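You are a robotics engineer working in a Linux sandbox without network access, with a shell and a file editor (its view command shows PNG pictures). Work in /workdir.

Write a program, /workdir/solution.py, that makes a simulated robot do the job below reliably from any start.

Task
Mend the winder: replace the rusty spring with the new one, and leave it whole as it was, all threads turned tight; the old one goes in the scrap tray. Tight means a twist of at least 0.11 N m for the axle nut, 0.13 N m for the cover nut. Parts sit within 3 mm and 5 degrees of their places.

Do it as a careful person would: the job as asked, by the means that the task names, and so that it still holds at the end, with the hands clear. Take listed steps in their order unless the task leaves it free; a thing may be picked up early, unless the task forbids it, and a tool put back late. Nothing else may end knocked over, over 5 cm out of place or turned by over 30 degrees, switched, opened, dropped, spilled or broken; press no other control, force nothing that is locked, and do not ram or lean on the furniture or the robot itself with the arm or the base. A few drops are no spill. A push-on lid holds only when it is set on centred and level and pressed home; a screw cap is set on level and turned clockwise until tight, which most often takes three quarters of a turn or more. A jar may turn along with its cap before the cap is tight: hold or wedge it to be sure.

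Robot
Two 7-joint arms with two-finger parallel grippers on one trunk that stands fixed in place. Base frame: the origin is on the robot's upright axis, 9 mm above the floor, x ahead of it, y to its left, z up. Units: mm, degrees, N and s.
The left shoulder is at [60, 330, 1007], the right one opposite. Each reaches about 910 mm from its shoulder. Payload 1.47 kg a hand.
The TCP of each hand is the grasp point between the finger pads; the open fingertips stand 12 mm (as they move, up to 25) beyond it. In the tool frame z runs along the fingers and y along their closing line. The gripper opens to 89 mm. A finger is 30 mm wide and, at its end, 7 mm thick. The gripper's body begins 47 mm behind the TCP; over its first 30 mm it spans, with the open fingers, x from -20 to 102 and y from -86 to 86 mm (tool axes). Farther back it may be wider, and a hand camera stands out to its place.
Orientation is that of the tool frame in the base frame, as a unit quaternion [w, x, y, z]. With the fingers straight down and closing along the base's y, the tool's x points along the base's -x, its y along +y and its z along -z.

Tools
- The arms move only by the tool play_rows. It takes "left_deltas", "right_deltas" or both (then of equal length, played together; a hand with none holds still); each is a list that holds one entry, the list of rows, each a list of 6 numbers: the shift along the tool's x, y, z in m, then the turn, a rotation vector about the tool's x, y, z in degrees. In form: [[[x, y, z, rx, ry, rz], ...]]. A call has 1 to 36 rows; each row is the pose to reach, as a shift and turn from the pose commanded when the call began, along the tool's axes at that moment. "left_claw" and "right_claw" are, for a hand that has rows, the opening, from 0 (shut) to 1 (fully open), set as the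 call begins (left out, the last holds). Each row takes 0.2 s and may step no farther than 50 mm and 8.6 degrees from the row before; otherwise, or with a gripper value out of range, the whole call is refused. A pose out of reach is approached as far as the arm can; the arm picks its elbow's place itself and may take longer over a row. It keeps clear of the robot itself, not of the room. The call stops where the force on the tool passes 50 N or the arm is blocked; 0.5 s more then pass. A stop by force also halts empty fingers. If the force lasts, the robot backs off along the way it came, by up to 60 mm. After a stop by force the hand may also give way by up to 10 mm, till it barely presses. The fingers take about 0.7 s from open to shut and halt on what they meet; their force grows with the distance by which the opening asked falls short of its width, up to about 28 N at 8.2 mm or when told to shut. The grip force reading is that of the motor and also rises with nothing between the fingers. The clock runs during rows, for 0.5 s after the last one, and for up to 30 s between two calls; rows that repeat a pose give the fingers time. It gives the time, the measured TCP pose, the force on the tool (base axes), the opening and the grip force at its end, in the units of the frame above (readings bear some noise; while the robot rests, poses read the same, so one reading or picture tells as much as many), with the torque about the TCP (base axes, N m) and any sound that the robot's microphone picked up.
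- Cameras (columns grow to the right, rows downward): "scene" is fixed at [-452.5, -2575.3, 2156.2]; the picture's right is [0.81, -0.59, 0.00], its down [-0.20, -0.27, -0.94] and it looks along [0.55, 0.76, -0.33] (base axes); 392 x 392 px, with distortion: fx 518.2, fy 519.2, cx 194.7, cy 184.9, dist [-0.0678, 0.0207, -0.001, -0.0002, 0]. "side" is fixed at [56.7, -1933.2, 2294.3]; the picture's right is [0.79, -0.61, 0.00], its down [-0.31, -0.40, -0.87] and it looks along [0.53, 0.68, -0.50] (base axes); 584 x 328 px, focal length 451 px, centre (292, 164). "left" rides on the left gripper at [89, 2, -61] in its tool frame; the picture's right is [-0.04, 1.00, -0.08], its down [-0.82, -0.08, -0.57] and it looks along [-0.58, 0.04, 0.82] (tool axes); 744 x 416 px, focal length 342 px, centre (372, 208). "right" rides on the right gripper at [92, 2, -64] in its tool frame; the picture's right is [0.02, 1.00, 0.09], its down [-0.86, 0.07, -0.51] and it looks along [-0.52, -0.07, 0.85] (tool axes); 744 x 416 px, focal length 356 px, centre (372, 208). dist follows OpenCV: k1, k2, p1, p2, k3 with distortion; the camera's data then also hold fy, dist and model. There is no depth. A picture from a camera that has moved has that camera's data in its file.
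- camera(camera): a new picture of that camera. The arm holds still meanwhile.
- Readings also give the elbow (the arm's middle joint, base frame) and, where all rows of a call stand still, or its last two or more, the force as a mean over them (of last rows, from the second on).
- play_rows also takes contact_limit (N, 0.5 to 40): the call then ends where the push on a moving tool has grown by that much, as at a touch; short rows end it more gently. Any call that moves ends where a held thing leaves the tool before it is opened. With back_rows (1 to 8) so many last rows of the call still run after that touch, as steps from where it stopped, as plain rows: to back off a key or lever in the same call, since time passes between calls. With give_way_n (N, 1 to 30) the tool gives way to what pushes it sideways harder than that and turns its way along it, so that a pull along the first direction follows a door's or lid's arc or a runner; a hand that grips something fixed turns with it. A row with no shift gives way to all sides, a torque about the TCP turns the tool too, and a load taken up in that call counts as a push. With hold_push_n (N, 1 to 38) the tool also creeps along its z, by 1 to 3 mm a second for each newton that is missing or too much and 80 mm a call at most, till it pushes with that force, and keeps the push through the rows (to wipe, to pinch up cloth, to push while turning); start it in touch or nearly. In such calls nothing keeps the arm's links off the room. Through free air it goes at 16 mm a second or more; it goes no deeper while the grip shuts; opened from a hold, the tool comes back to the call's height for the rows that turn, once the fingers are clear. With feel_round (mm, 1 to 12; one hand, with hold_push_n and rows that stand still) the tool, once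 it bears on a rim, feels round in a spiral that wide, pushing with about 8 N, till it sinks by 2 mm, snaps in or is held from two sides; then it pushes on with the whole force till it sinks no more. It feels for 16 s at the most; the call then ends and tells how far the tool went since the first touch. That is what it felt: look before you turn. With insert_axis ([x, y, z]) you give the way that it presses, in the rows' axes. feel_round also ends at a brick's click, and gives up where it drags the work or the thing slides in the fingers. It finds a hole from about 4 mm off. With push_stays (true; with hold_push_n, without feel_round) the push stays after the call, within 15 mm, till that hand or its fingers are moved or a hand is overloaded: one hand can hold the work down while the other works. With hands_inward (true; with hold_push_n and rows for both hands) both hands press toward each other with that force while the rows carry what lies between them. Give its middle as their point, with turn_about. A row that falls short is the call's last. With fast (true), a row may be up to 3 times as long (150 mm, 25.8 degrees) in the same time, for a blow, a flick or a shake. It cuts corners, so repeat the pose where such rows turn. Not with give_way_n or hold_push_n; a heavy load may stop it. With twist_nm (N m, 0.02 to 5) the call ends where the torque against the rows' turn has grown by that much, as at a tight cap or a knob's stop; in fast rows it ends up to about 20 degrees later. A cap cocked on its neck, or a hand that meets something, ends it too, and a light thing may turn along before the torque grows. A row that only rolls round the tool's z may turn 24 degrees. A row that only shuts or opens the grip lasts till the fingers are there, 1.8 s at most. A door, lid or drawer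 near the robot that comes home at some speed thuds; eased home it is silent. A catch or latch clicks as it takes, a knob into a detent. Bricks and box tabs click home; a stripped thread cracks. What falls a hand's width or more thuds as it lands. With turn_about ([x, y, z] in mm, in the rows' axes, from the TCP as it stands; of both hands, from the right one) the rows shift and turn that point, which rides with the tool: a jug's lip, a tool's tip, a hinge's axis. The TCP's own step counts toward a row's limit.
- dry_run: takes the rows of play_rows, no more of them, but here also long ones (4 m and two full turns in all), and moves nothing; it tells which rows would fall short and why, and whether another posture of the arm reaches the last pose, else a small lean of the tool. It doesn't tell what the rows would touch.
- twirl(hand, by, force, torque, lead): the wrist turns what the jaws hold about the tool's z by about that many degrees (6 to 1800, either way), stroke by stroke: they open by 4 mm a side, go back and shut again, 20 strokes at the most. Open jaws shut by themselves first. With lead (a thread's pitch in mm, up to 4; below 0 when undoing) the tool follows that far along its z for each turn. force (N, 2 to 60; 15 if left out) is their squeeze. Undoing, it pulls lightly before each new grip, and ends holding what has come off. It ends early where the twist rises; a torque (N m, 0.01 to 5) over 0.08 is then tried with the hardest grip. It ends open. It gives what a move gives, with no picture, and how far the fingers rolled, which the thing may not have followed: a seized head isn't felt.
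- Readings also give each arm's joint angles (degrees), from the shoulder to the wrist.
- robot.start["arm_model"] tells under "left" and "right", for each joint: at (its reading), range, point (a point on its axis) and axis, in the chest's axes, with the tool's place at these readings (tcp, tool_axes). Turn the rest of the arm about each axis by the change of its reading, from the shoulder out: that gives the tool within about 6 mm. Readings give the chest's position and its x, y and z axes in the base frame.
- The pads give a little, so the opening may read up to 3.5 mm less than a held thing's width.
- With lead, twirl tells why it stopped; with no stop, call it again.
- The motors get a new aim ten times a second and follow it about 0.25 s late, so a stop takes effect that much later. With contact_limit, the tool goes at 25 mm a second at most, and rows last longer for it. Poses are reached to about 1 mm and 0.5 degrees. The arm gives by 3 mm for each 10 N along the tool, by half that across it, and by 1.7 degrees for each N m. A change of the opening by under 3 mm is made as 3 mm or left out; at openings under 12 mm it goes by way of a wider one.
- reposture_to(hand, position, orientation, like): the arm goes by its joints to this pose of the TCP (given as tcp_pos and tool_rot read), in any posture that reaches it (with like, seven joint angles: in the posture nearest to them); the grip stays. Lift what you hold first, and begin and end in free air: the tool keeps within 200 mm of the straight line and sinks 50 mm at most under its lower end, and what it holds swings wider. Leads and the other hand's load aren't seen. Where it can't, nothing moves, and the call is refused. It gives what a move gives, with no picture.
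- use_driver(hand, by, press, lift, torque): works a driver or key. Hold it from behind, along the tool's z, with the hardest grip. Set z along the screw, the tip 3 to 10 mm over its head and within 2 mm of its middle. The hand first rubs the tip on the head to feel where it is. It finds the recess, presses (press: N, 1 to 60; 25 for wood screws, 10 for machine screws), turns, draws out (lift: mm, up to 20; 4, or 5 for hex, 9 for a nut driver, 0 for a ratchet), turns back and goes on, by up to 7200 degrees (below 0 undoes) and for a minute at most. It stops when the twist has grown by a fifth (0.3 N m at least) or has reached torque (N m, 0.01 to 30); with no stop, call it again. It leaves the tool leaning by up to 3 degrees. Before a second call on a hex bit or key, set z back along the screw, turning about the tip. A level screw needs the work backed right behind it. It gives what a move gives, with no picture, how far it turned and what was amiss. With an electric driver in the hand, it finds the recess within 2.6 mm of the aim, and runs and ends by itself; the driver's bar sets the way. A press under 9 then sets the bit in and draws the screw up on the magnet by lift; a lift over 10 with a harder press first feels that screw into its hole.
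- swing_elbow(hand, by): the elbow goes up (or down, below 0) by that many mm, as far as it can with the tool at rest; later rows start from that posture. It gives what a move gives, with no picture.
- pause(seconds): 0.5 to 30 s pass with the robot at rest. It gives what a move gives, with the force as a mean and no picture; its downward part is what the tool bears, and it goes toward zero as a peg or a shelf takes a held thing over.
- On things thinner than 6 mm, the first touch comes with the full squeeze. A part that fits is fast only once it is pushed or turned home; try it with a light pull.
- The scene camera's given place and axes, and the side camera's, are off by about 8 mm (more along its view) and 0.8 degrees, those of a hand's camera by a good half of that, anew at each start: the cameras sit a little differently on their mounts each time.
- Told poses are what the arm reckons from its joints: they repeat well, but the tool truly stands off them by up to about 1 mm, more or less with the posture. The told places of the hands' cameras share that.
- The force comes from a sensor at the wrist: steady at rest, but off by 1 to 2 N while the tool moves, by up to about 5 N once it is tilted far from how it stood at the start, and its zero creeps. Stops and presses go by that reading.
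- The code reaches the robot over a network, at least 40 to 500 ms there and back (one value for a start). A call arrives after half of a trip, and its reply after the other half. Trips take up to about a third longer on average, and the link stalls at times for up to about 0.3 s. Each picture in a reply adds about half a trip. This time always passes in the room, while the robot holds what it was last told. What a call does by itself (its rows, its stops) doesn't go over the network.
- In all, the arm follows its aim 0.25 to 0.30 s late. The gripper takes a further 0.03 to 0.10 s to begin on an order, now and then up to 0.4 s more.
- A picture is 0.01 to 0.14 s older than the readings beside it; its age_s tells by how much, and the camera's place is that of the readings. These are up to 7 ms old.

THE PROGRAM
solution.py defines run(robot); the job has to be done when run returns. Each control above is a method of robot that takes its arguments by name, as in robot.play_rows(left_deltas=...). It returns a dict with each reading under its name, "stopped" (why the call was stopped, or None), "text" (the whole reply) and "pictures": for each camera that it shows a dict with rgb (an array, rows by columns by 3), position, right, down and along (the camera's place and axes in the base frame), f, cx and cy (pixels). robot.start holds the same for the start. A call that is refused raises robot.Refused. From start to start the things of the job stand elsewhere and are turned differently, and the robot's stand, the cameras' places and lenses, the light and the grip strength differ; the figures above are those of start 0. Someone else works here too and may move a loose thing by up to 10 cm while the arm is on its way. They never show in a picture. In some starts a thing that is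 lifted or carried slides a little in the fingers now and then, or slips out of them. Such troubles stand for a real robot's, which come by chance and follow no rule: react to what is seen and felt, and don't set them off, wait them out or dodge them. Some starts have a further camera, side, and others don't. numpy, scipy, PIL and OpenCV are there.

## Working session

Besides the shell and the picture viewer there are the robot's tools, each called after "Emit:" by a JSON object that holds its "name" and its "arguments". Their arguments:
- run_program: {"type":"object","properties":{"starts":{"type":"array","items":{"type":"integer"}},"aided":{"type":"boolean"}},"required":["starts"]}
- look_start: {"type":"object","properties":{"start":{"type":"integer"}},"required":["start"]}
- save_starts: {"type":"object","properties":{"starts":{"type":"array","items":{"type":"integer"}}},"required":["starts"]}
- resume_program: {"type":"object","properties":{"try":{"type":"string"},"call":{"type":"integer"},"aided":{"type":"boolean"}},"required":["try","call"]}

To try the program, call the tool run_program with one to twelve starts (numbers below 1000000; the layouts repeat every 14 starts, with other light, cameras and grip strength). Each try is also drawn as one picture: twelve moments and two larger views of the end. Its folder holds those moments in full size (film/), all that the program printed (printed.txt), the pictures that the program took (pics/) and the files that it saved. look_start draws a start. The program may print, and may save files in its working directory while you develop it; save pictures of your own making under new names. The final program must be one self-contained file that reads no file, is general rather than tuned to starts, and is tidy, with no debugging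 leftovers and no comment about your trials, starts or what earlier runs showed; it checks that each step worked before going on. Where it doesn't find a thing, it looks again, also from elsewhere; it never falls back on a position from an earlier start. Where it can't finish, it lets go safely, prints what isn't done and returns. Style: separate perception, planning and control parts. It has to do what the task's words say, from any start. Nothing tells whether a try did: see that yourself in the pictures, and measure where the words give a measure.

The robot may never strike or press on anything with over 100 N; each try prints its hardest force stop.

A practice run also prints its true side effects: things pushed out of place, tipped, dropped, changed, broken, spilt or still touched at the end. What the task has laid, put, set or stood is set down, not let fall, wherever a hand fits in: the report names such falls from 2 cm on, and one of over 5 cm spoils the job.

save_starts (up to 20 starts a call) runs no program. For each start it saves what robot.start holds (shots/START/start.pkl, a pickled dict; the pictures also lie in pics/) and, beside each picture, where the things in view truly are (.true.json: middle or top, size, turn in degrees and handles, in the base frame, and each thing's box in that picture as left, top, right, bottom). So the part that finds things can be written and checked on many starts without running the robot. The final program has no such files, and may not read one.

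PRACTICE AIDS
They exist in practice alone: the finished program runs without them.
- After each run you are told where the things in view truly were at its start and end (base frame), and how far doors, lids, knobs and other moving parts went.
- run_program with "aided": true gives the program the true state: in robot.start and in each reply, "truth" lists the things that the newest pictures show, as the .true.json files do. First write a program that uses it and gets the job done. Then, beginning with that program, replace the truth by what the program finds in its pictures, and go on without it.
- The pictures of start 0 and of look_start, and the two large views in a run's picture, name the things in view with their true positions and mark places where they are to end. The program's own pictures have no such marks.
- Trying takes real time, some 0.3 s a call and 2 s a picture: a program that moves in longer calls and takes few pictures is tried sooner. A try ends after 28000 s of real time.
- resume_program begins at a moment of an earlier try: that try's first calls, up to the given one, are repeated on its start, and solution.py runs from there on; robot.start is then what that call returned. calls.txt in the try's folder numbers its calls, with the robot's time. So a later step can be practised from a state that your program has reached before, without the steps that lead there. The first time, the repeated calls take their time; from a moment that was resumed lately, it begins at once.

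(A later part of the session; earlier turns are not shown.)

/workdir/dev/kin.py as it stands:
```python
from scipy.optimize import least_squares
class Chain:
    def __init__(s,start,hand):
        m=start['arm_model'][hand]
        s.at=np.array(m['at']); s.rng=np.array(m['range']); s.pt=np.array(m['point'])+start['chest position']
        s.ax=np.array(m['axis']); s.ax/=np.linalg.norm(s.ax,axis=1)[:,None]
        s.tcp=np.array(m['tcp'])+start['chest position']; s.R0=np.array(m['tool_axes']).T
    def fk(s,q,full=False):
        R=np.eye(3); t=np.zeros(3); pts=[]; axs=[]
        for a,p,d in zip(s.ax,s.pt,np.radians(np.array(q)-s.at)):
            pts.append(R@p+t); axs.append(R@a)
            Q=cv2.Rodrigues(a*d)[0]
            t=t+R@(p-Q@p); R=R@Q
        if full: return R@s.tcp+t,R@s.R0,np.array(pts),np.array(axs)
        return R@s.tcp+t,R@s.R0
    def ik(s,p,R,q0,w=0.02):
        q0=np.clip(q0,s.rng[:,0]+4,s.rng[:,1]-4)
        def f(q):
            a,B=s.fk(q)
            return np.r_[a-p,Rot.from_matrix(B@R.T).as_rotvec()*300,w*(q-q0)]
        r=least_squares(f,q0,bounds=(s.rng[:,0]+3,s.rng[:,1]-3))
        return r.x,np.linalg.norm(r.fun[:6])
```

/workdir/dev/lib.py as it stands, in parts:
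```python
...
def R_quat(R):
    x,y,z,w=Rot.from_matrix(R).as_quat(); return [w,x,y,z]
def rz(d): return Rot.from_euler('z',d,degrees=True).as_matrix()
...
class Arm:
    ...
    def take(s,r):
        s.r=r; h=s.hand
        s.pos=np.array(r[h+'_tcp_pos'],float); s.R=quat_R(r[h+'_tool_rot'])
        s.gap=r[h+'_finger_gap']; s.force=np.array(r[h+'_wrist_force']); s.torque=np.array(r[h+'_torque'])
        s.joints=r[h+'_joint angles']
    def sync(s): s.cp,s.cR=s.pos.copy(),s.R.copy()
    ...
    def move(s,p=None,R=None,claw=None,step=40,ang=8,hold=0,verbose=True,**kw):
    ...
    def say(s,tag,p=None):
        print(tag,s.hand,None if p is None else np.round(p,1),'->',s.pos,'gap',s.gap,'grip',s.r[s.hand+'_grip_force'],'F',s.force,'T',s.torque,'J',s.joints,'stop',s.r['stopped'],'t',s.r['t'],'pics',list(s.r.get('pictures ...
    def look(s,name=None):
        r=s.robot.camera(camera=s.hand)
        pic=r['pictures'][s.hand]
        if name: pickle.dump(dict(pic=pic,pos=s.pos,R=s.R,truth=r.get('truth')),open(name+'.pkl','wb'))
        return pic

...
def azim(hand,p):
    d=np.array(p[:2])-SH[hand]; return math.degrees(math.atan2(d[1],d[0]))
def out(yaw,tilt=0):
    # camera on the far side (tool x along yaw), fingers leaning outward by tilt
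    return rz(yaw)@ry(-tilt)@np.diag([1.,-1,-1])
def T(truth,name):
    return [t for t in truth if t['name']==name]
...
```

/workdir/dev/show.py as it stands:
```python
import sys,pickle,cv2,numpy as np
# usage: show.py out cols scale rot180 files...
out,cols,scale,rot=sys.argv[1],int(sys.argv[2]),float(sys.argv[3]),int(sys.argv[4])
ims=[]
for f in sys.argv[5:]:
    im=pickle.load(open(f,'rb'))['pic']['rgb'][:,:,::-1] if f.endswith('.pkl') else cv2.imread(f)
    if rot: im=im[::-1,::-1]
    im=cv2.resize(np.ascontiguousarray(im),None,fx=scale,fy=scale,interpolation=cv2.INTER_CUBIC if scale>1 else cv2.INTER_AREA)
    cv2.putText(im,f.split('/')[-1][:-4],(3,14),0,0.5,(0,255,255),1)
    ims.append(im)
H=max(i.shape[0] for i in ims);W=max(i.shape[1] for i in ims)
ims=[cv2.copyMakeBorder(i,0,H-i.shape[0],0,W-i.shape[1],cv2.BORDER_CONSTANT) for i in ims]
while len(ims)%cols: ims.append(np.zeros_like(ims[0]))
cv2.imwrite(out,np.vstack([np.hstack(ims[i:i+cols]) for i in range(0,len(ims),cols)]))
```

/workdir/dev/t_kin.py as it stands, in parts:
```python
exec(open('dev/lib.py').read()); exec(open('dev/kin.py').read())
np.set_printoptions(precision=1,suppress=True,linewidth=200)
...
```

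```bash
cd /workdir; R=runs/003_start0; cut -c1-210 $R/printed.txt | head -42;  python3 dev/show.py view/b.png 2 1 0 $R/n0.pkl $R/n1.pkl $R/n2.pkl $R/n3.pkl $R/n4.pkl $R/film/06*.png
```

```text
[  7.88828626  21.46326946  -0.9072339  100.16262461   0.38687189
  58.37491755  -3.16876544] 0.004837024161397856
t: 3.6
left_tcp_pos: [620.2, 259.8, 899.8]
left_wrist_force: [-0.2, 0.1, 0.1]
left_torque: [0.0, -0.02, 0.0]
left_finger_gap: 88.8
left_grip_force: 0.0
rep left None -> [620.2 259.8 899.8] gap 88.8 grip 0.0 F [-0.2  0.1  0.1] T [ 0.   -0.02  0.  ] J [8.2, 21.6, -1.1, 100.0, 0.3, 58.5, -3.0] stop None t 3.6 pics []
move left [620. 260. 790.] -> [620.8 260.1 790. ] gap 88.8 grip 0.1 F [ 0.  -0.1  0.2] T [0.03 0.   0.01] J [8.0, 31.1, -0.9, 105.2, 0.4, 43.7, -3.2] stop None t 4.9 pics []
move left [620. 260. 770.] -> [619.8 260.  769.6] gap 88.8 grip 0.1 F [-0.2 -0.1 -0.1] T [ 0.02 -0.03  0.  ] J [8.0, 33.2, -0.9, 105.6, 0.4, 41.2, -3.2] stop None t 6.4 pics []
move left [620. 260. 740.] -> [620.1 259.8 748.9] gap 88.8 grip 0.0 F [-0.2  0.1  0.4] T [-0.01 -0.01  0.  ] J [7.9, 35.7, -0.8, 105.6, 0.5, 38.8, -3.3] stop stopped in row 12 (left hand): the force on the tool
t: 9.6
left_tcp_pos: [620.1, 259.8, 748.9]
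left_wrist_force: [-0.2, 0.1, 0.4]
left_torque: [-0.01, -0.01, 0.0]
left_finger_gap: 88.8
left_grip_force: 0.0
left joints allow a turn about the tool's z of: [210.0, -210.0]
stopped in row 12 (left hand): the force on the tool changed by as much as was asked; the commanded pose now lies on the row's line, as far along as the tool got
pause left None -> [620.2 259.8 749. ] gap 88.8 grip 0.1 F [0.  0.1 0. ] T [-0.02  0.    0.  ] J [7.9, 35.7, -0.8, 105.5, 0.4, 38.8, -3.2] stop None t 10.8 pics []
move left [620. 260. 770.] -> [619.8 260.4 770.2] gap 70.8 grip 0.0 F [ 0.   0.  -0.1] T [0.01 0.   0.  ] J [7.6, 33.3, -0.6, 105.4, 0.9, 41.5, -3.3] stop None t 12.4 pics []
move left [620. 260. 740.] -> [620.2 260.1 755.1] gap 70.8 grip 0.1 F [-0.2  0.   0.3] T [ 0.01 -0.01  0.01] J [7.6, 35.0, -0.6, 105.4, 0.9, 39.7, -3.2] stop stopped in row 9 (left hand): the force on the tool 
pause left None -> [620.3 260.1 755.1] gap 70.8 grip 0.2 F [-0.2  0.   0.3] T [ 0.   -0.03  0.01] J [7.6, 35.0, -0.6, 105.4, 0.9, 39.8, -3.3] stop None t 16.1 pics []
move left [620. 260. 770.] -> [619.7 260.1 770.2] gap 52.8 grip 0.0 F [ 0.1 -0.2 -0.2] T [0.02 0.02 0.01] J [7.9, 33.1, -0.8, 105.7, 0.3, 41.1, -3.1] stop None t 17.6 pics []
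move left [620. 260. 740.] -> [619.9 259.9 758.9] gap 52.8 grip 0.1 F [-0.2  0.1  0.4] T [-0.02 -0.02  0.  ] J [7.9, 34.4, -0.7, 105.7, 0.4, 39.8, -3.2] stop stopped in row 7 (left hand): the force on the tool 
pause left None -> [619.9 259.9 758.9] gap 52.8 grip 0.1 F [-0.2  0.   0.2] T [ 0.   -0.02  0.  ] J [7.9, 34.4, -0.8, 105.7, 0.4, 39.7, -3.1] stop None t 21.0 pics []
move left [620. 260. 770.] -> [619.5 259.8 769.8] gap 39.9 grip 0.1 F [ 0.1  0.1 -0.1] T [-0.01  0.01  0.  ] J [7.5, 33.1, -0.5, 105.8, 0.8, 41.1, -3.6] stop None t 22.6 pics []
move left [620. 260. 740.] -> [620.  260.2 760.8] gap 39.9 grip 0.0 F [0.2 0.  0.4] T [-0.01  0.    0.  ] J [7.5, 34.2, -0.5, 105.7, 0.7, 40.0, -3.6] stop stopped in row 7 (left hand): the force on the tool cha
pause left None -> [619.9 260.2 760.8] gap 39.9 grip 0.0 F [0.3 0.1 0.3] T [-0.01  0.01  0.  ] J [7.5, 34.2, -0.5, 105.7, 0.8, 40.0, -3.6] stop None t 25.8 pics []
move left [620. 260. 770.] -> [619.8 260.  769.8] gap 26.7 grip 0.1 F [ 0.   0.1 -0.1] T [-0.01  0.01  0.  ] J [7.5, 33.2, -0.5, 105.6, 0.7, 41.1, -3.6] stop None t 27.4 pics []
move left [620. 260. 740.] -> [619.8 260.1 761.6] gap 26.7 grip 0.1 F [-0.1  0.1  0.4] T [-0.01  0.03  0.01] J [7.5, 34.1, -0.5, 105.7, 0.7, 40.1, -3.5] stop stopped in row 6 (left hand): the force on the tool 
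pause left None -> [619.9 260.1 761.6] gap 26.7 grip 0.1 F [0.1 0.1 0.2] T [-0.01  0.02  0.01] J [7.5, 34.1, -0.5, 105.7, 0.7, 40.1, -3.6] stop None t 30.6 pics []
move left [620. 260. 770.] -> [619.7 260.1 770. ] gap 20.1 grip 0.0 F [-0.3  0.   0. ] T [-0.01 -0.04  0.01] J [8.0, 33.1, -0.9, 105.9, 0.2, 40.9, -2.7] stop None t 32.1 pics []
move left [620. 260. 740.] -> [619.8 259.9 761.9] gap 20.1 grip 0.1 F [-0.2  0.1  0.3] T [-0.01 -0.01  0.01] J [8.0, 34.1, -0.8, 105.7, 0.2, 40.1, -2.7] stop stopped in row 6 (left hand): the force on the tool 
pause left None -> [619.9 259.9 761.9] gap 20.1 grip 0.0 F [-0.2  0.1  0.1] T [-0.01 -0.01  0.  ] J [8.0, 34.1, -0.9, 105.7, 0.2, 40.0, -2.7] stop None t 35.3 pics []
move left [620. 260. 770.] -> [620.5 259.9 770.2] gap 0.0 grip 22.0 F [-0.2  0.1  0. ] T [-0.02 -0.03  0.  ] J [7.6, 33.3, -0.6, 105.3, 0.6, 41.5, -3.2] stop None t 36.9 pics []
move left [620. 260. 740.] -> [620.1 260.  760.9] gap 0.0 grip 22.7 F [-0.4  0.1  0.2] T [ 0.   -0.02  0.01] J [7.6, 34.4, -0.6, 105.4, 0.6, 40.4, -3.2] stop stopped in row 7 (left hand): the force on the tool 
pause left None -> [620.2 260.  760.9] gap 0.0 grip 22.4 F [-0.3  0.   0. ] T [-0.01 -0.02  0.01] J [7.6, 34.4, -0.6, 105.4, 0.6, 40.4, -3.2] stop None t 40.1 pics []
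move left [620. 260. 860.] -> [619.8 260.1 860.3] gap 88.8 grip 0.0 F [ 0.1  0.  -0.6] T [0.   0.02 0.01] J [7.6, 24.2, -0.6, 103.2, 0.2, 52.5, -3.1] stop None t 41.5 pics []
move left [691. 186. 860.] -> [691.4 186.8 861. ] gap 88.8 grip 0.0 F [0.  0.1 0. ] T [-0.03 -0.01  0.  ] J [12.0, 40.7, 1.2, 76.5, -0.8, 62.7, 0.0] stop None t 43.6 pics []
move left [740. 120. 900.] -> [739.2 119.6 900. ] gap 88.8 grip 0.0 F [0.  0.1 0. ] T [-0.01  0.    0.  ] J [15.6, 33.0, 1.8, 95.0, -2.8, 21.9, 2.3] stop None t 46.2 pics []
```

View /workdir/view/b.png

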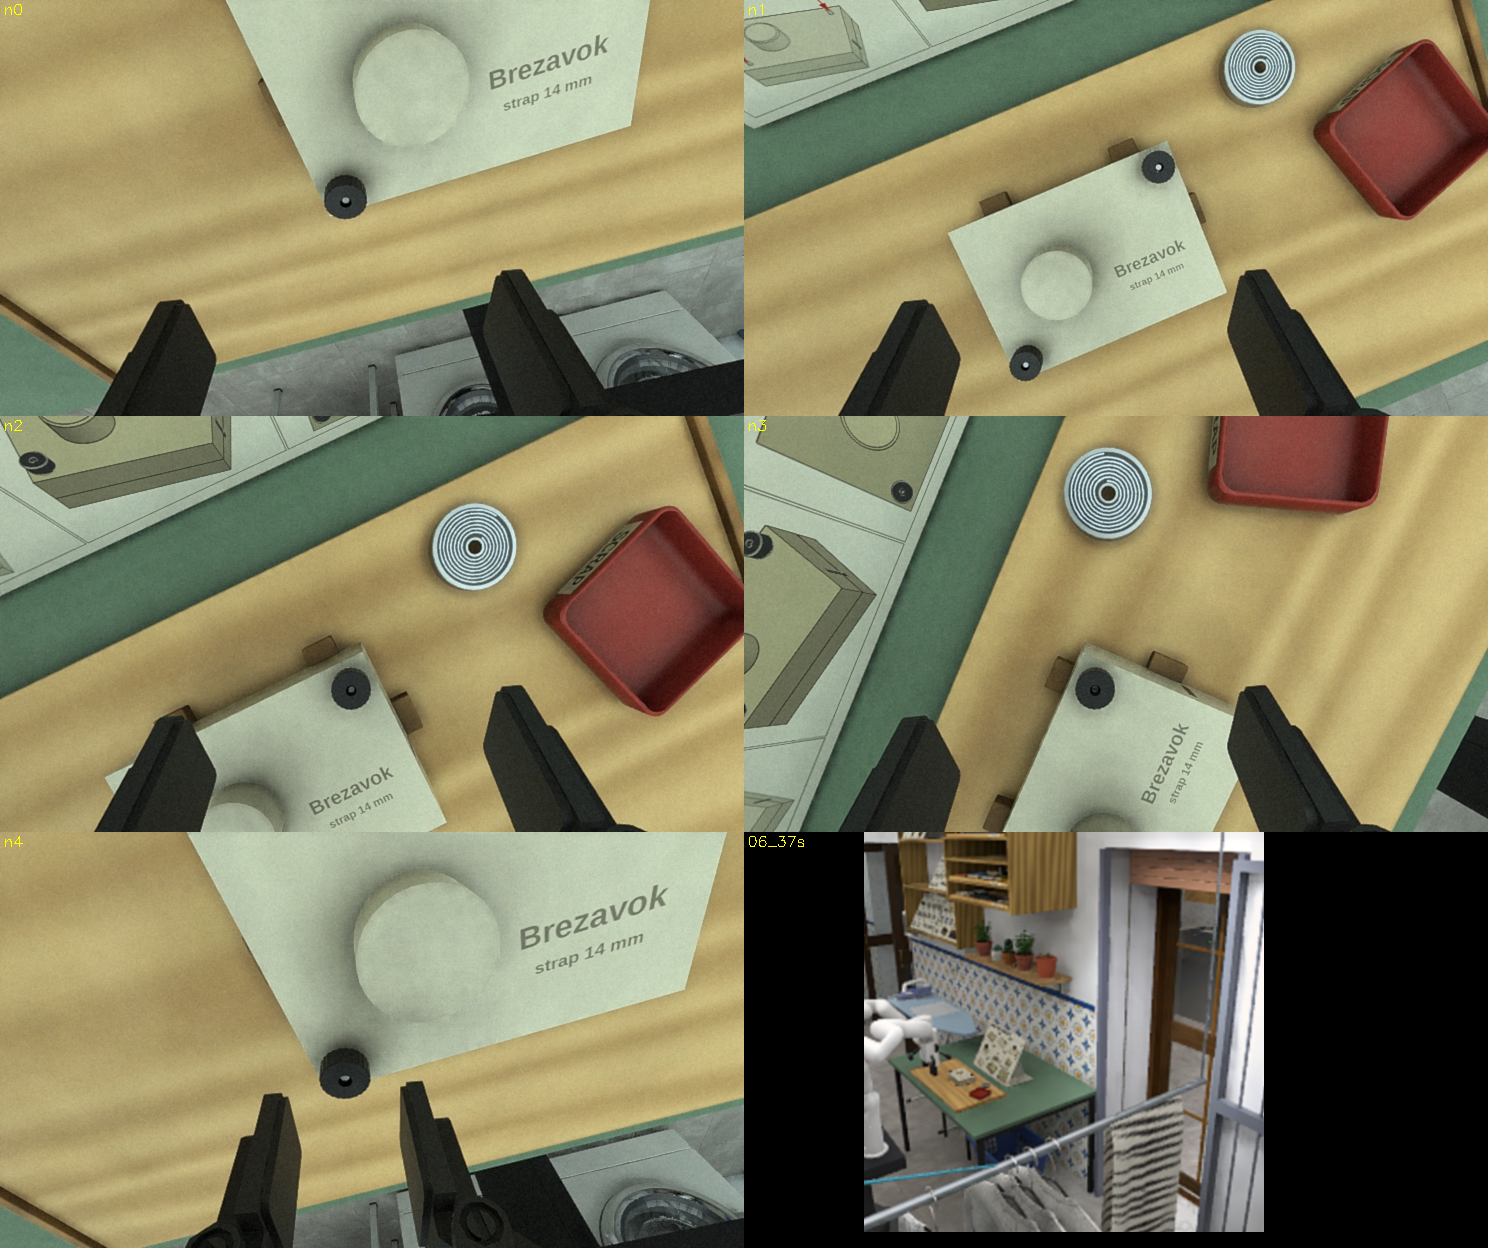

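```bash
cd /workdir; python3 - <<'EOF'
s=open('dev/lib.py').read()
s=s.replace("""print(tag,s.hand,None if p is None else np.round(p,1),'->',s.pos,'gap',s.gap,'grip',s.r[s.hand+'_grip_force'],'F',s.force,'T',s.torque,'J',s.joints,'stop',s.r['stopped'],'t',s.r['t'],'pics',list(s.r.get('pictures') or {}))""",
"""print(tag,'' if p is None else np.round(p,1),'->',s.pos,'gap',s.gap,'g',s.r[s.hand+'_grip_force'],'F',s.force,'T',s.torque,'t',s.r['t'],(s.r['stopped'] or '')[:90],extra(s.r))
    def settle(s,tol=0.25,n=3):
        goal=s.cp.copy()
        for k in range(n):
            e=goal-s.pos
            if np.linalg.norm(e)<tol: break
            s.move(s.cp+e,verbose=False)
        s.say('settle',goal)
    def pause(s,t=0.5):
        s.take(s.robot.pause(seconds=t)); s.say('pause')
    def twirl(s,**kw):
        r=s.robot.twirl(hand=s.hand,**kw); s.take(r); s.sync(); s.say('twirl %s'%kw); return r
    def repost(s,p,R,like):
        r=s.robot.reposture_to(hand=s.hand,position=[float(v) for v in p],orientation=R_quat(R),like=[float(v) for v in like]); s.take(r); s.cp,s.cR=np.array(p,float),R; s.say('rep')
    def truth(s,*names,name=None):
        s.look(name)
        for t in s.tr or []:
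            if not names or any(n in t['name'] for n in names): print('   ',t['name'],t.get('centre'),t.get('size'),'yaw',t.get('yaw'),'tilt',t.get('tilt'),t.get('foot_top_z'))""")
s=s.replace("        pic=r['pictures'][s.hand]\n","        pic=r['pictures'][s.hand]; s.tr=r.get('truth'); s.take(r)\n")
s+='''
def extra(r):
    return ' | '.join(l for l in r['text'].split('\\n') if not l.startswith(('right_','chest','left_','t:','stopped in','left joints','right joints')))
'''
open('dev/lib.py','w').write(s)
EOF
cat > dev/e3.py <<'EOF'
def run(robot):
    L=Arm(robot,'left')
    L.repost([691,186,860],out(-13,0),[12,40,0,76,0,62,0])
    L.move([691,186,830],claw=0.4,hold=2)
    L.move([691,186,802.5],step=10); L.settle()
    L.move(claw=0.0,hold=4); L.pause(); L.truth('nut',name='g0')
    L.move(R=out(-13-30,0),ang=2,twist_nm=0.1); L.pause(); L.truth('nut')
    L.move(R=out(-13+30,0),ang=4); L.pause(); L.truth('nut')
    L.move(claw=0.33,hold=3)
    L.move(R=out(-13,0))
    for k in range(6):
        r=L.twirl(by=-360,lead=-1.25,force=15)
        if k==0: print(r.keys())
        L.truth('nut',name='t%d'%k)
        if L.gap<23: break
    L.move(L.cp+[0,0,25],step=5,contact_limit=8); L.truth('nut',name='up')
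EOF
cat dev/lib.py dev/kin.py dev/e3.py > solution.py
```

```text
(no output)
```

Emit:
{"name": "run_program", "arguments": {"starts": [0], "aided": true}}

```text
start 0: the program crashed; ended at 13 s after 9 calls; force stops 0; side effects: winder nut0 is still touched; picture: runs/004_start0/film.png
truly, at the start (base frame, mm): new spring middle [815.0, -34.0, 742.0], turned -58.0 degrees; winder cover middle [734.0, 125.0, 773.0], turned -88.0 degrees; cover nut middle [691.0, 186.0, 781.0], turned -88.0 degrees; cover nut middle [776.0, 64.0, 781.0], turned 180.0 degrees; winder scrap top [733.0, -119.0, 740.0], turned 111.0 degrees; winder work board middle [694.0, 124.0, 733.0], turned -88.0 degrees; winder housing middle [734.0, 125.0, 761.0], turned -88.0 degrees; scrap tray middle [733.0, -119.0, 748.0], turned 111.0 degrees
truly, at the end (base frame, mm): new spring middle [815.0, -34.0, 742.0], turned -58.0 degrees; winder cover middle [734.0, 125.0, 773.0], turned -88.0 degrees; cover nut middle [691.0, 186.0, 781.0], turned -88.0 degrees; winder scrap top [733.0, -119.0, 740.0], turned 111.0 degrees; winder work board middle [694.0, 124.0, 733.0], turned -88.0 degrees; winder housing middle [734.0, 125.0, 761.0], turned -88.0 degrees; scrap tray middle [733.0, -119.0, 748.0], turned 111.0 degrees; shutter winder leaflet middle [1007.0, 113.0, 853.0], turned -89.0 degrees
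rep  -> [691.2 185.3 860.4] gap 88.8 g 0.0 F [-0.1  0.1  0.4] T [-0.01 -0.02  0.01] t 3.6  
move [691. 186. 830.] -> [690.9 186.5 830. ] gap 35.7 g 0.0 F [0.2 0.  0. ] T [0.   0.03 0.  ] t 5.0  
move [691.  186.  802.5] -> [691.2 186.2 801.9] gap 35.7 g 0.0 F [-0.1  0.   0.2] T [ 0.   -0.02  0.  ] t 6.3  
settle [691.  186.  802.5] -> [690.9 186.5 802. ] gap 35.7 g 0.0 F [ 0.  -0.2  0. ] T [0.03 0.   0.  ] t 9.1  
move [691.3 186.1 802.6] -> [690.9 186.2 803.3] gap 19.2 g 28.4 F [-0.1  0.1  0. ] T [-0.04  0.04 -0.02] t 11.0  
pause  -> [690.9 186.2 803.3] gap 19.2 g 28.3 F [-0.2  0.1  0. ] T [-0.01  0.03 -0.02] t 12.2  
Traceback (most recent call last):
  File "solution.py", line 103, in run
    L.move(claw=0.0,hold=4); L.pause(); L.truth('nut',name='g0')
                                        ~~~~~~~^^^^^^^^^^^^^^^^^
  File "solution.py", line 54, in truth
    s.look(name)
    ~~~~~~^^^^^^
  File "solution.py", line 59, in look
    pic=r['pictures'][s.hand]; s.tr=r.get('truth'); s.take(r)
                                                    ~~~~~~^^^
  File "solution.py", line 20, in take
    s.pos=np.array(r[h+'_tcp_pos'],float); s.R=quat_R(r[h+'_tool_rot'])
                   ~^^^^^^^^^^^^^^
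KeyError: 'left_tcp_pos'
```

```bash
cd /workdir; R=$(ls -d runs/* | tail -1); cut -c1-500 $R/printed.txt
```

```text
rep  -> [691.2 185.3 860.4] gap 88.8 g 0.0 F [-0.1  0.1  0.4] T [-0.01 -0.02  0.01] t 3.6  
move [691. 186. 830.] -> [690.9 186.5 830. ] gap 35.7 g 0.0 F [0.2 0.  0. ] T [0.   0.03 0.  ] t 5.0  
move [691.  186.  802.5] -> [691.2 186.2 801.9] gap 35.7 g 0.0 F [-0.1  0.   0.2] T [ 0.   -0.02  0.  ] t 6.3  
settle [691.  186.  802.5] -> [690.9 186.5 802. ] gap 35.7 g 0.0 F [ 0.  -0.2  0. ] T [0.03 0.   0.  ] t 9.1  
move [691.3 186.1 802.6] -> [690.9 186.2 803.3] gap 19.2 g 28.4 F [-0.1  0.1  0. ] T [-0.04  0.04 -0.02] t 11.0  
pause  -> [690.9 186.2 803.3] gap 19.2 g 28.3 F [-0.2  0.1  0. ] T [-0.01  0.03 -0.02] t 12.2  
Traceback (most recent call last):
  File "solution.py", line 103, in run
    L.move(claw=0.0,hold=4); L.pause(); L.truth('nut',name='g0')
                                        ~~~~~~~^^^^^^^^^^^^^^^^^
  File "solution.py", line 54, in truth
    s.look(name)
    ~~~~~~^^^^^^
  File "solution.py", line 59, in look
    pic=r['pictures'][s.hand]; s.tr=r.get('truth'); s.take(r)
                                                    ~~~~~~^^^
  File "solution.py", line 20, in take
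    s.pos=np.array(r[h+'_tcp_pos'],float); s.R=quat_R(r[h+'_tool_rot'])
                   ~^^^^^^^^^^^^^^
KeyError: 'left_tcp_pos'
```

```bash
cd /workdir; sed -i "s/; s.tr=r.get('truth'); s.take(r)/; s.tr=r.get('truth')/" dev/lib.py; cat dev/lib.py dev/kin.py dev/e3.py > solution.py
```

```text
(no output)
```

Emit:
{"name": "run_program", "arguments": {"starts": [0], "aided": true}}

```text
start 0: the program ran to its end; ended at 225 s after 31 calls; force stops 0; side effects: winder nut0 is still touched; picture: runs/005_start0/film.png
truly, at the start (base frame, mm): new spring middle [815.0, -34.0, 742.0], turned -58.0 degrees; winder cover middle [734.0, 125.0, 773.0], turned -88.0 degrees; cover nut middle [691.0, 186.0, 781.0], turned -88.0 degrees; cover nut middle [776.0, 64.0, 781.0], turned 180.0 degrees; winder scrap top [733.0, -119.0, 740.0], turned 111.0 degrees; winder work board middle [694.0, 124.0, 733.0], turned -88.0 degrees; winder housing middle [734.0, 125.0, 761.0], turned -88.0 degrees; scrap tray middle [733.0, -119.0, 748.0], turned 111.0 degrees
truly, at the end (base frame, mm): new spring middle [815.0, -34.0, 742.0], turned -58.0 degrees; winder cover middle [734.0, 126.0, 773.0], turned -89.0 degrees; cover nut middle [691.0, 187.0, 816.0], turned -48.0 degrees; cover nut middle [777.0, 65.0, 781.0], turned 179.0 degrees; winder scrap top [733.0, -119.0, 740.0], turned 111.0 degrees; winder housing middle [734.0, 126.0, 761.0], turned -89.0 degrees; winder work board middle [694.0, 124.0, 733.0], turned -88.0 degrees; shutter winder leaflet middle [1007.0, 113.0, 853.0], turned -89.0 degrees; scrap tray middle [733.0, -119.0, 748.0], turned 111.0 degrees
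.0  
move [690.9 186.  803.3] -> [691.2 186.6 803.2] gap 29.7 g 0.0 F [ 0.1 -0.1  0.1] T [0.03 0.   0.  ] t 23.6  
twirl {'by': -360, 'lead': -1.25, 'force': 15}  -> [691.1 186.1 804.5] gap 30.9 g 0.1 F [ 0.   0.  -0.1] T [0.   0.   0.01] t 48.2  fingers rolled: -360.0 | strokes: 3
dict_keys(['stopped', 'text', 't', 'left_tcp_pos', 'left_tool_rot', 'left_wrist_force', 'left_mean force', 'left_torque', 'left_finger_gap', 'left_grip_force', 'left_joint angles', 'left_elbow', 'right_tcp_pos', 'right_tool_rot', 'right_wrist_force', 'right_mean force', 'right_torque', 'right_finger_gap', 'right_grip_force', 'right_joint angles', 'right_elbow', 'chest position', 'chest axes', 'fingers rolled', 'strokes', 'truth', 'pictures'])
    cover nut [691.0, 186.0, 782.0] [20.0, 20.0, 12.0] yaw -51.0 tilt 0 [776.0, 788.0]
twirl {'by': -360, 'lead': -1.25, 'force': 15}  -> [691.7 186.3 805.3] gap 30.9 g 0.0 F [-0.1 -0.1  0.1] T [ 0.   -0.01  0.  ] t 91.5  fingers rolled: -360.0 | strokes: 4
    cover nut [691.0, 186.0, 782.0] [20.0, 20.0, 12.0] yaw -50.0 tilt 0 [776.0, 788.0]
twirl {'by': -360, 'lead': -1.25, 'force': 15}  -> [691.5 186.2 806.8] gap 30.9 g 0.2 F [-0.2  0.   0. ] T [ 0.   -0.02  0.01] t 127.6  fingers rolled: -360.0 | strokes: 4
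    cover nut [691.0, 186.0, 783.0] [20.0, 20.0, 12.0] yaw -48.0 tilt 0 [777.0, 789.0]
twirl {'by': -360, 'lead': -1.25, 'force': 15}  -> [691.5 186.2 808.7] gap 30.3 g 0.1 F [-0.2  0.   0.3] T [-0.01 -0.02  0.  ] t 163.8  fingers rolled: -360.0 | strokes: 4
    cover nut [691.0, 186.0, 784.0] [20.0, 20.0, 12.0] yaw -46.0 tilt 0 [778.0, 790.0]
twirl {'by': -360, 'lead': -1.25, 'force': 15}  -> [691.5 186.8 810. ] gap 30.3 g 0.0 F [-0.4 -0.1  0.6] T [ 0.   -0.05  0.  ] t 200.3  fingers rolled: -360.0 | strokes: 4
    cover nut [691.0, 187.0, 785.0] [20.0, 20.0, 12.0] yaw -43.0 tilt 0 [779.0, 791.0]
twirl {'by': -360, 'lead': -1.25, 'force': 15}  -> [692.  187.1 817.4] gap 18.9 g 28.4 F [-0.4  0.2  0.5] T [-0.03 -0.05  0.  ] t 222.8 it has come off its thread and is still held fingers rolled: -350.0 | strokes: 3 | stopped: it has come off its thread and is still held
    cover nut [691.0, 187.0, 791.0] [20.0, 20.0, 12.0] yaw -48.0 tilt 1 [785.0, 798.0]
move [692.  187.1 842.4] -> [692.2 187.3 842.2] gap 18.9 g 27.9 F [-0.3  0.1  0. ] T [-0.02 -0.05  0.  ] t 224.9  
    cover nut [691.0, 187.0, 816.0] [20.0, 20.0, 12.0] yaw -48.0 tilt 1 [810.0, 822.0]
    cover nut [777.0, 65.0, 781.0] [20.0, 20.0, 12.0] yaw 179.0 tilt 0 [775.0, 787.0]
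```

```bash
cd /workdir; R=$(ls -d runs/* | tail -1); cut -c1-300 $R/printed.txt | head -18; tail -8 $R/calls.txt; python3 dev/show.py view/b.png 2 1 0 $R/g0.pkl $R/t4.pkl $R/t5.pkl $R/up.pkl
```

```text
rep  -> [691.2 185.3 860.4] gap 88.8 g 0.0 F [-0.1  0.1  0.4] T [-0.01 -0.02  0.01] t 3.6  
move [691. 186. 830.] -> [690.9 186.5 830. ] gap 35.7 g 0.0 F [0.2 0.  0. ] T [0.   0.03 0.  ] t 5.0  
move [691.  186.  802.5] -> [691.2 186.2 801.9] gap 35.7 g 0.0 F [-0.1  0.   0.2] T [ 0.   -0.02  0.  ] t 6.3  
settle [691.  186.  802.5] -> [690.9 186.5 802. ] gap 35.7 g 0.0 F [ 0.  -0.2  0. ] T [0.03 0.   0.  ] t 9.1  
move [691.3 186.1 802.6] -> [690.9 186.2 803.3] gap 19.2 g 28.4 F [-0.2  0.1 -0.1] T [-0.02  0.03 -0.02] t 11.0  
pause  -> [690.9 186.2 803.3] gap 19.2 g 28.3 F [-0.2  0.1  0. ] T [-0.01  0.03 -0.02] t 12.2  
    cover nut [691.0, 186.0, 781.0] [20.0, 20.0, 12.0] yaw -88.0 tilt 0 [775.0, 787.0]
move [691.3 186.1 802.6] -> [690.9 186.  803.3] gap 18.3 g 28.0 F [-0.1 -0.3 -0.1] T [ 0.09  0.   -0.12] t 14.6 stopped in row 5 (left hand): the torque grew by the amount asked; the commanded pose is n 
pause  -> [690.9 186.  803.3] gap 18.3 g 27.6 F [-0.5 -0.9 -0.1] T [-0.04 -0.03 -0.04] t 15.7  
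    cover nut [691.0, 186.0, 781.0] [20.0, 20.0, 12.0] yaw -88.0 tilt 0 [775.0, 787.0]
move [690.9 186.  803.3] -> [691.2 185.9 803.4] gap 18.3 g 28.2 F [-0.2 -0.6  0.1] T [ 0.04 -0.02  0.  ] t 18.8  
pause  -> [691.2 186.  803.4] gap 18.3 g 28.2 F [-0.1 -0.4  0. ] T [ 0.03 -0.03  0.02] t 20.0  
    cover nut [692.0, 187.0, 781.0] [20.0, 20.0, 12.0] yaw -52.0 tilt 0 [775.0, 787.0]
move [690.9 186.  803.3] -> [691.1 185.9 803.4] gap 29.7 g 0.0 F [-0.1 -0.2  0. ] T [ 0.03 -0.02  0.  ] t 22.0  
move [690.9 186.  803.3] -> [691.2 186.6 803.2] gap 29.7 g 0.0 F [ 0.1 -0.1  0.1] T [0.03 0.   0.  ] t 23.6  
twirl {'by': -360, 'lead': -1.25, 'force': 15}  -> [691.1 186.1 804.5] gap 30.9 g 0.1 F [ 0.   0.  -0.1] T [0.   0.   0.01] t 48.2  fingers rolled: -360.0 | strokes: 3
dict_keys(['stopped', 'text', 't', 'left_tcp_pos', 'left_tool_rot', 'left_wrist_force', 'left_mean force', 'left_torque', 'left_finger_gap', 'left_grip_force', 'left_joint angles', 'left_elbow', 'right_tcp_pos', 'right_tool_rot', 'right_wrist_force', 'right_mean force', 'right_torque', 'right_finger
    cover nut [691.0, 186.0, 782.0] [20.0, 20.0, 12.0] yaw -51.0 tilt 0 [776.0, 788.0]
24 163.8 s twirl
25 164.0 s camera
26 200.3 s twirl
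27 200.5 s camera
28 222.8 s twirl
29 223.0 s camera
30 224.9 s play_rows
31 225.1 s camera
```

View /workdir/view/b.png

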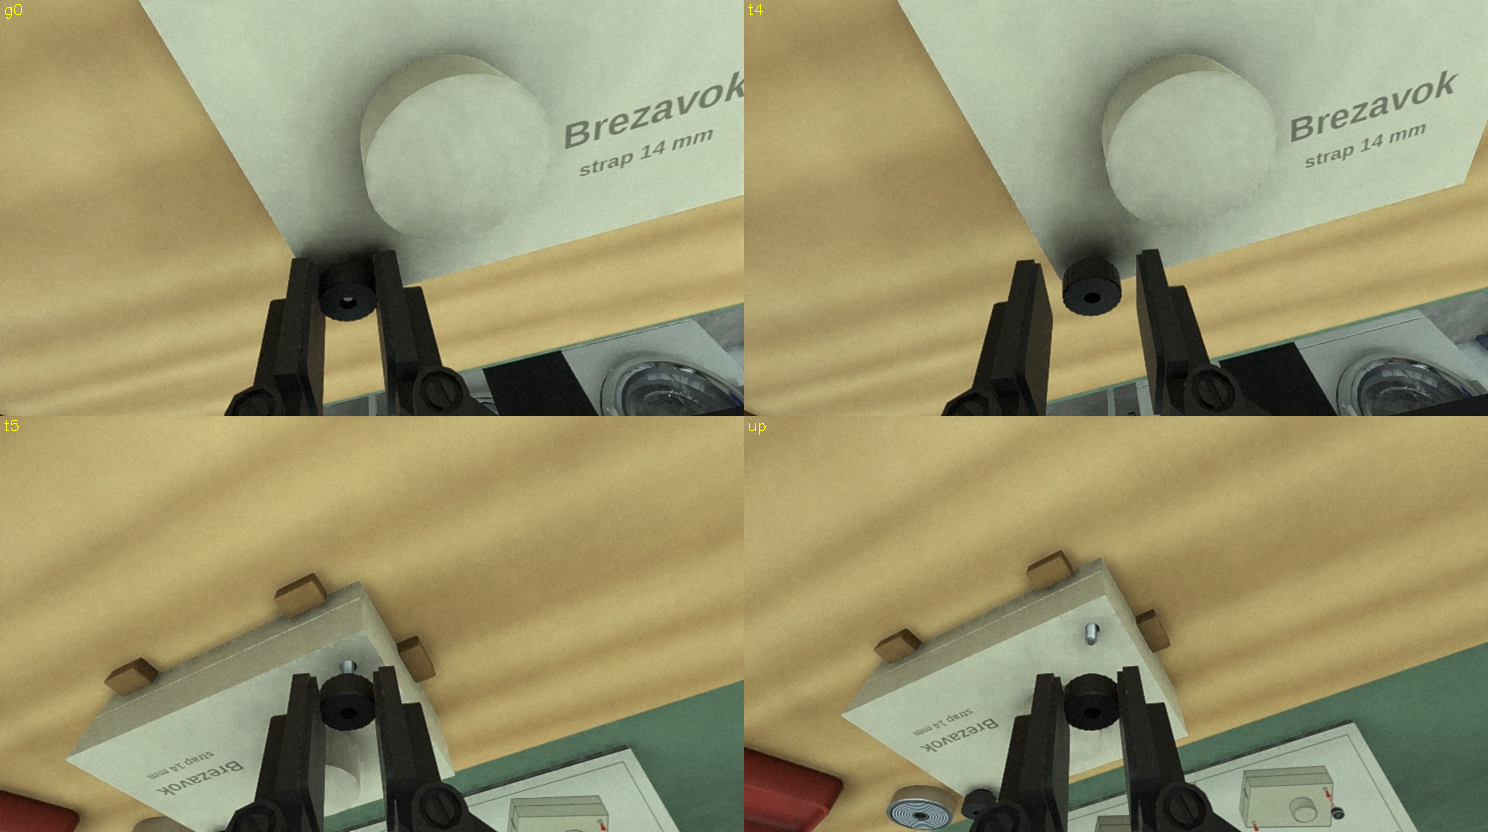

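```bash
cd /workdir; python3 - <<'EOF'
s=open('dev/lib.py').read()
s=s.replace("    def pause(s,t=0.5):","""    def turn(s,c,by,rise=0,claw=None,pre=0,ang=8,verbose=True,hold=0,**kw):
        # about the vertical through c, ccw positive
        n=max(1,math.ceil(abs(by)/ang)); c=np.array(c,float)
        ab=s.cR.T@(c-s.cp)
        rows=[[0.]*6]*pre+[[*(s.cR.T@[0,0,rise*k/n/1000]),*(s.cR.T@[0,0,by*k/n])] for k in range(1,n+1)]
        rows+=[rows[-1]]*hold
        a={s.hand+'_deltas':[[[float(v) for v in r] for r in rows]],'turn_about':[float(v) for v in ab]}
        if claw is not None: a[s.hand+'_claw']=claw
        r=s.robot.play_rows(**a,**kw); s.take(r)
        s.cp=c+rz(by)@(s.cp-c)+[0,0,rise]; s.cR=rz(by)@s.cR
        goal=s.cp.copy()
        if r['stopped']: s.sync()
        if verbose: s.say('turn %.0f yaw %.1f'%(by,math.degrees(math.atan2(s.R[1,0],s.R[0,0]))),goal)
        return r
    def pause(s,t=0.5):""")
open('dev/lib.py','w').write(s)
EOF
cat > dev/e4.py <<'EOF'
def run(robot):
    L=Arm(robot,'left')
    L.move([640,230,850],out(-13+80,0)); L.move([600,230,790],out(-10,0))
    L.move([600,230,760],step=2,contact_limit=2); L.pause()
    L.move(claw=0.35,hold=3); L.move([600,230,830]); L.truth('nut',name='p0')
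    for ax in (1,0,2):
        o=[]
        for k in list(range(8))+list(range(8,-1,-1)):
            d=np.zeros(3); d[ax]=0.25*k
            L.move(np.array([600,230,830])+d,verbose=False); o.append(np.round(L.pos-[600,230,830],1)[ax])
        print(ax,[float(v) for v in o])
    c=np.array([776.7,64.7,781]); az=azim('left',c); th=25
    def tcp(yaw): return c+rz(yaw)@[-2,0,0]+[0,0,-6+1.5+15*math.sin(math.radians(th))+25.3*math.cos(math.radians(th))]
    L.move(tcp(az)+[0,0,40],out(az,th)); L.move(tcp(az),step=8,contact_limit=4); L.truth('nut',name='f0')
    L.turn(c,-45)
    for k in range(26):
        L.turn(c,90,0.2 if k<20 else 0,claw=0,pre=2,verbose=k<3 or k%4==3)
        if k%4==0: L.truth('nut','housing',name='f%d'%(k+1))
        if k<25: L.turn(c,-90,claw=0.31,pre=2,ang=23,fast=True,verbose=k<3)
    L.pause()
    for k in range(4): L.move(L.cp+[0,0,1.5],hold=2)
    L.move(L.cp+[0,0,25],step=5,contact_limit=4); L.truth('nut',name='up')
EOF
cat dev/lib.py dev/kin.py dev/e4.py > solution.py
```

```text
(no output)
```

Emit:
{"name": "resume_program", "arguments": {"try": "005_start0", "call": 30, "aided": true}}

```text
start 0: the program ran to its end; ended at 466 s after 127 calls; force stops 0; side effects: winder nut1 is still touched; picture: runs/006_start0/film.png
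truly, at the start (base frame, mm): new spring middle [815.0, -34.0, 742.0], turned -58.0 degrees; winder cover middle [734.0, 125.0, 773.0], turned -88.0 degrees; cover nut middle [691.0, 186.0, 781.0], turned -88.0 degrees; cover nut middle [776.0, 64.0, 781.0], turned 180.0 degrees; winder scrap top [733.0, -119.0, 740.0], turned 111.0 degrees; winder work board middle [694.0, 124.0, 733.0], turned -88.0 degrees; winder housing middle [734.0, 125.0, 761.0], turned -88.0 degrees; scrap tray middle [733.0, -119.0, 748.0], turned 111.0 degrees
truly, at the end (base frame, mm): new spring middle [815.0, -34.0, 742.0], turned -58.0 degrees; winder cover middle [733.0, 126.0, 773.0], turned -89.0 degrees; cover nut middle [775.0, 65.0, 815.0], turned 2.0 degrees; winder scrap top [733.0, -119.0, 740.0], turned 111.0 degrees; winder housing middle [733.0, 126.0, 761.0], turned -88.0 degrees; winder work board middle [694.0, 124.0, 733.0], turned -88.0 degrees; scrap tray middle [733.0, -119.0, 748.0], turned 111.0 degrees; shutter winder leaflet middle [1007.0, 113.0, 853.0], turned -89.0 degrees
der housing [733.0, 125.0, 761.0] [150.0, 108.0, 50.0] yaw -88.0 tilt 0 [736.0, 786.0]
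turn 90 yaw 24.6 [774.9  63.9 808.2] -> [775.3  63.2 809.7] gap 18.3 g 27.8 F [3.4 0.9 0.7] T [-0.09 -0.03 -0.04] t 367.2  
    cover nut [599.0, 230.0, 742.0] [20.0, 20.0, 12.0] yaw 145.0 tilt 0 [736.0, 748.0]
    cover nut [776.0, 64.0, 784.0] [20.0, 20.0, 12.0] yaw -88.0 tilt 0 [778.0, 790.0]
    winder housing [734.0, 125.0, 761.0] [150.0, 108.0, 50.0] yaw -89.0 tilt 0 [736.0, 786.0]
turn 90 yaw 24.5 [774.9  63.9 809. ] -> [773.8  62.5 809.9] gap 18.3 g 28.1 F [ 1.  -0.3  2. ] T [-0.07  0.01  0.  ] t 393.1  
    cover nut [599.0, 230.0, 742.0] [20.0, 20.0, 12.0] yaw 145.0 tilt 0 [736.0, 748.0]
    cover nut [776.0, 64.0, 785.0] [20.0, 20.0, 12.0] yaw -88.0 tilt 0 [779.0, 791.0]
    winder housing [733.0, 125.0, 761.0] [150.0, 108.0, 50.0] yaw -88.0 tilt 0 [736.0, 786.0]
turn 90 yaw 24.8 [774.9  63.9 809.8] -> [773.9  62.3 811.5] gap 18.3 g 27.7 F [ 3.  -1.3  1.5] T [ 0.   -0.01 -0.01] t 418.8  
    cover nut [599.0, 230.0, 742.0] [20.0, 20.0, 12.0] yaw 145.0 tilt 0 [736.0, 748.0]
    cover nut [775.0, 65.0, 785.0] [20.0, 20.0, 12.0] yaw -87.0 tilt 0 [779.0, 791.0]
    winder housing [733.0, 125.0, 761.0] [150.0, 108.0, 50.0] yaw -88.0 tilt 0 [736.0, 786.0]
turn 90 yaw 24.6 [774.9  63.9 809.8] -> [774.5  62.8 811.4] gap 18.3 g 28.0 F [1.2 1.  1.5] T [-0.03 -0.12 -0.01] t 443.6  
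    cover nut [599.0, 230.0, 742.0] [20.0, 20.0, 12.0] yaw 145.0 tilt 0 [736.0, 748.0]
    cover nut [775.0, 64.0, 785.0] [20.0, 20.0, 12.0] yaw -87.0 tilt 0 [779.0, 792.0]
    winder housing [733.0, 125.0, 761.0] [150.0, 108.0, 50.0] yaw -89.0 tilt 0 [736.0, 786.0]
pause  -> [773.8  62.7 811.6] gap 18.3 g 28.1 F [ 2.3 -0.6  2.6] T [-0.06 -0.09  0.  ] t 457.3  
move [774.9  63.9 811.3] -> [773.9  62.7 812.8] gap 18.3 g 28.0 F [ 2.7 -1.2  0.5] T [-0.05 -0.05  0.  ] t 459.4  
move [774.9  63.9 812.8] -> [773.7  63.4 813.8] gap 18.3 g 27.9 F [-0.2 -0.1  0.4] T [-0.03 -0.04  0.  ] t 460.7  
move [774.9  63.9 814.3] -> [773.9  63.7 815.6] gap 18.3 g 28.0 F [-0.2  0.   0.4] T [-0.04  0.   -0.01] t 462.1  
move [774.9  63.9 815.8] -> [773.8  63.7 816.3] gap 18.3 g 27.7 F [-0.1  0.2  0.5] T [-0.06  0.02 -0.02] t 463.4  
move [774.9  63.9 840.8] -> [774.   63.8 841. ] gap 18.3 g 27.7 F [-0.3  0.   0.6] T [-0.05  0.   -0.01] t 466.1  
    cover nut [599.0, 230.0, 742.0] [20.0, 20.0, 12.0] yaw 145.0 tilt 0 [736.0, 748.0]
    cover nut [775.0, 65.0, 815.0] [20.0, 20.0, 12.0] yaw 2.0 tilt 0 [809.0, 821.0]
```

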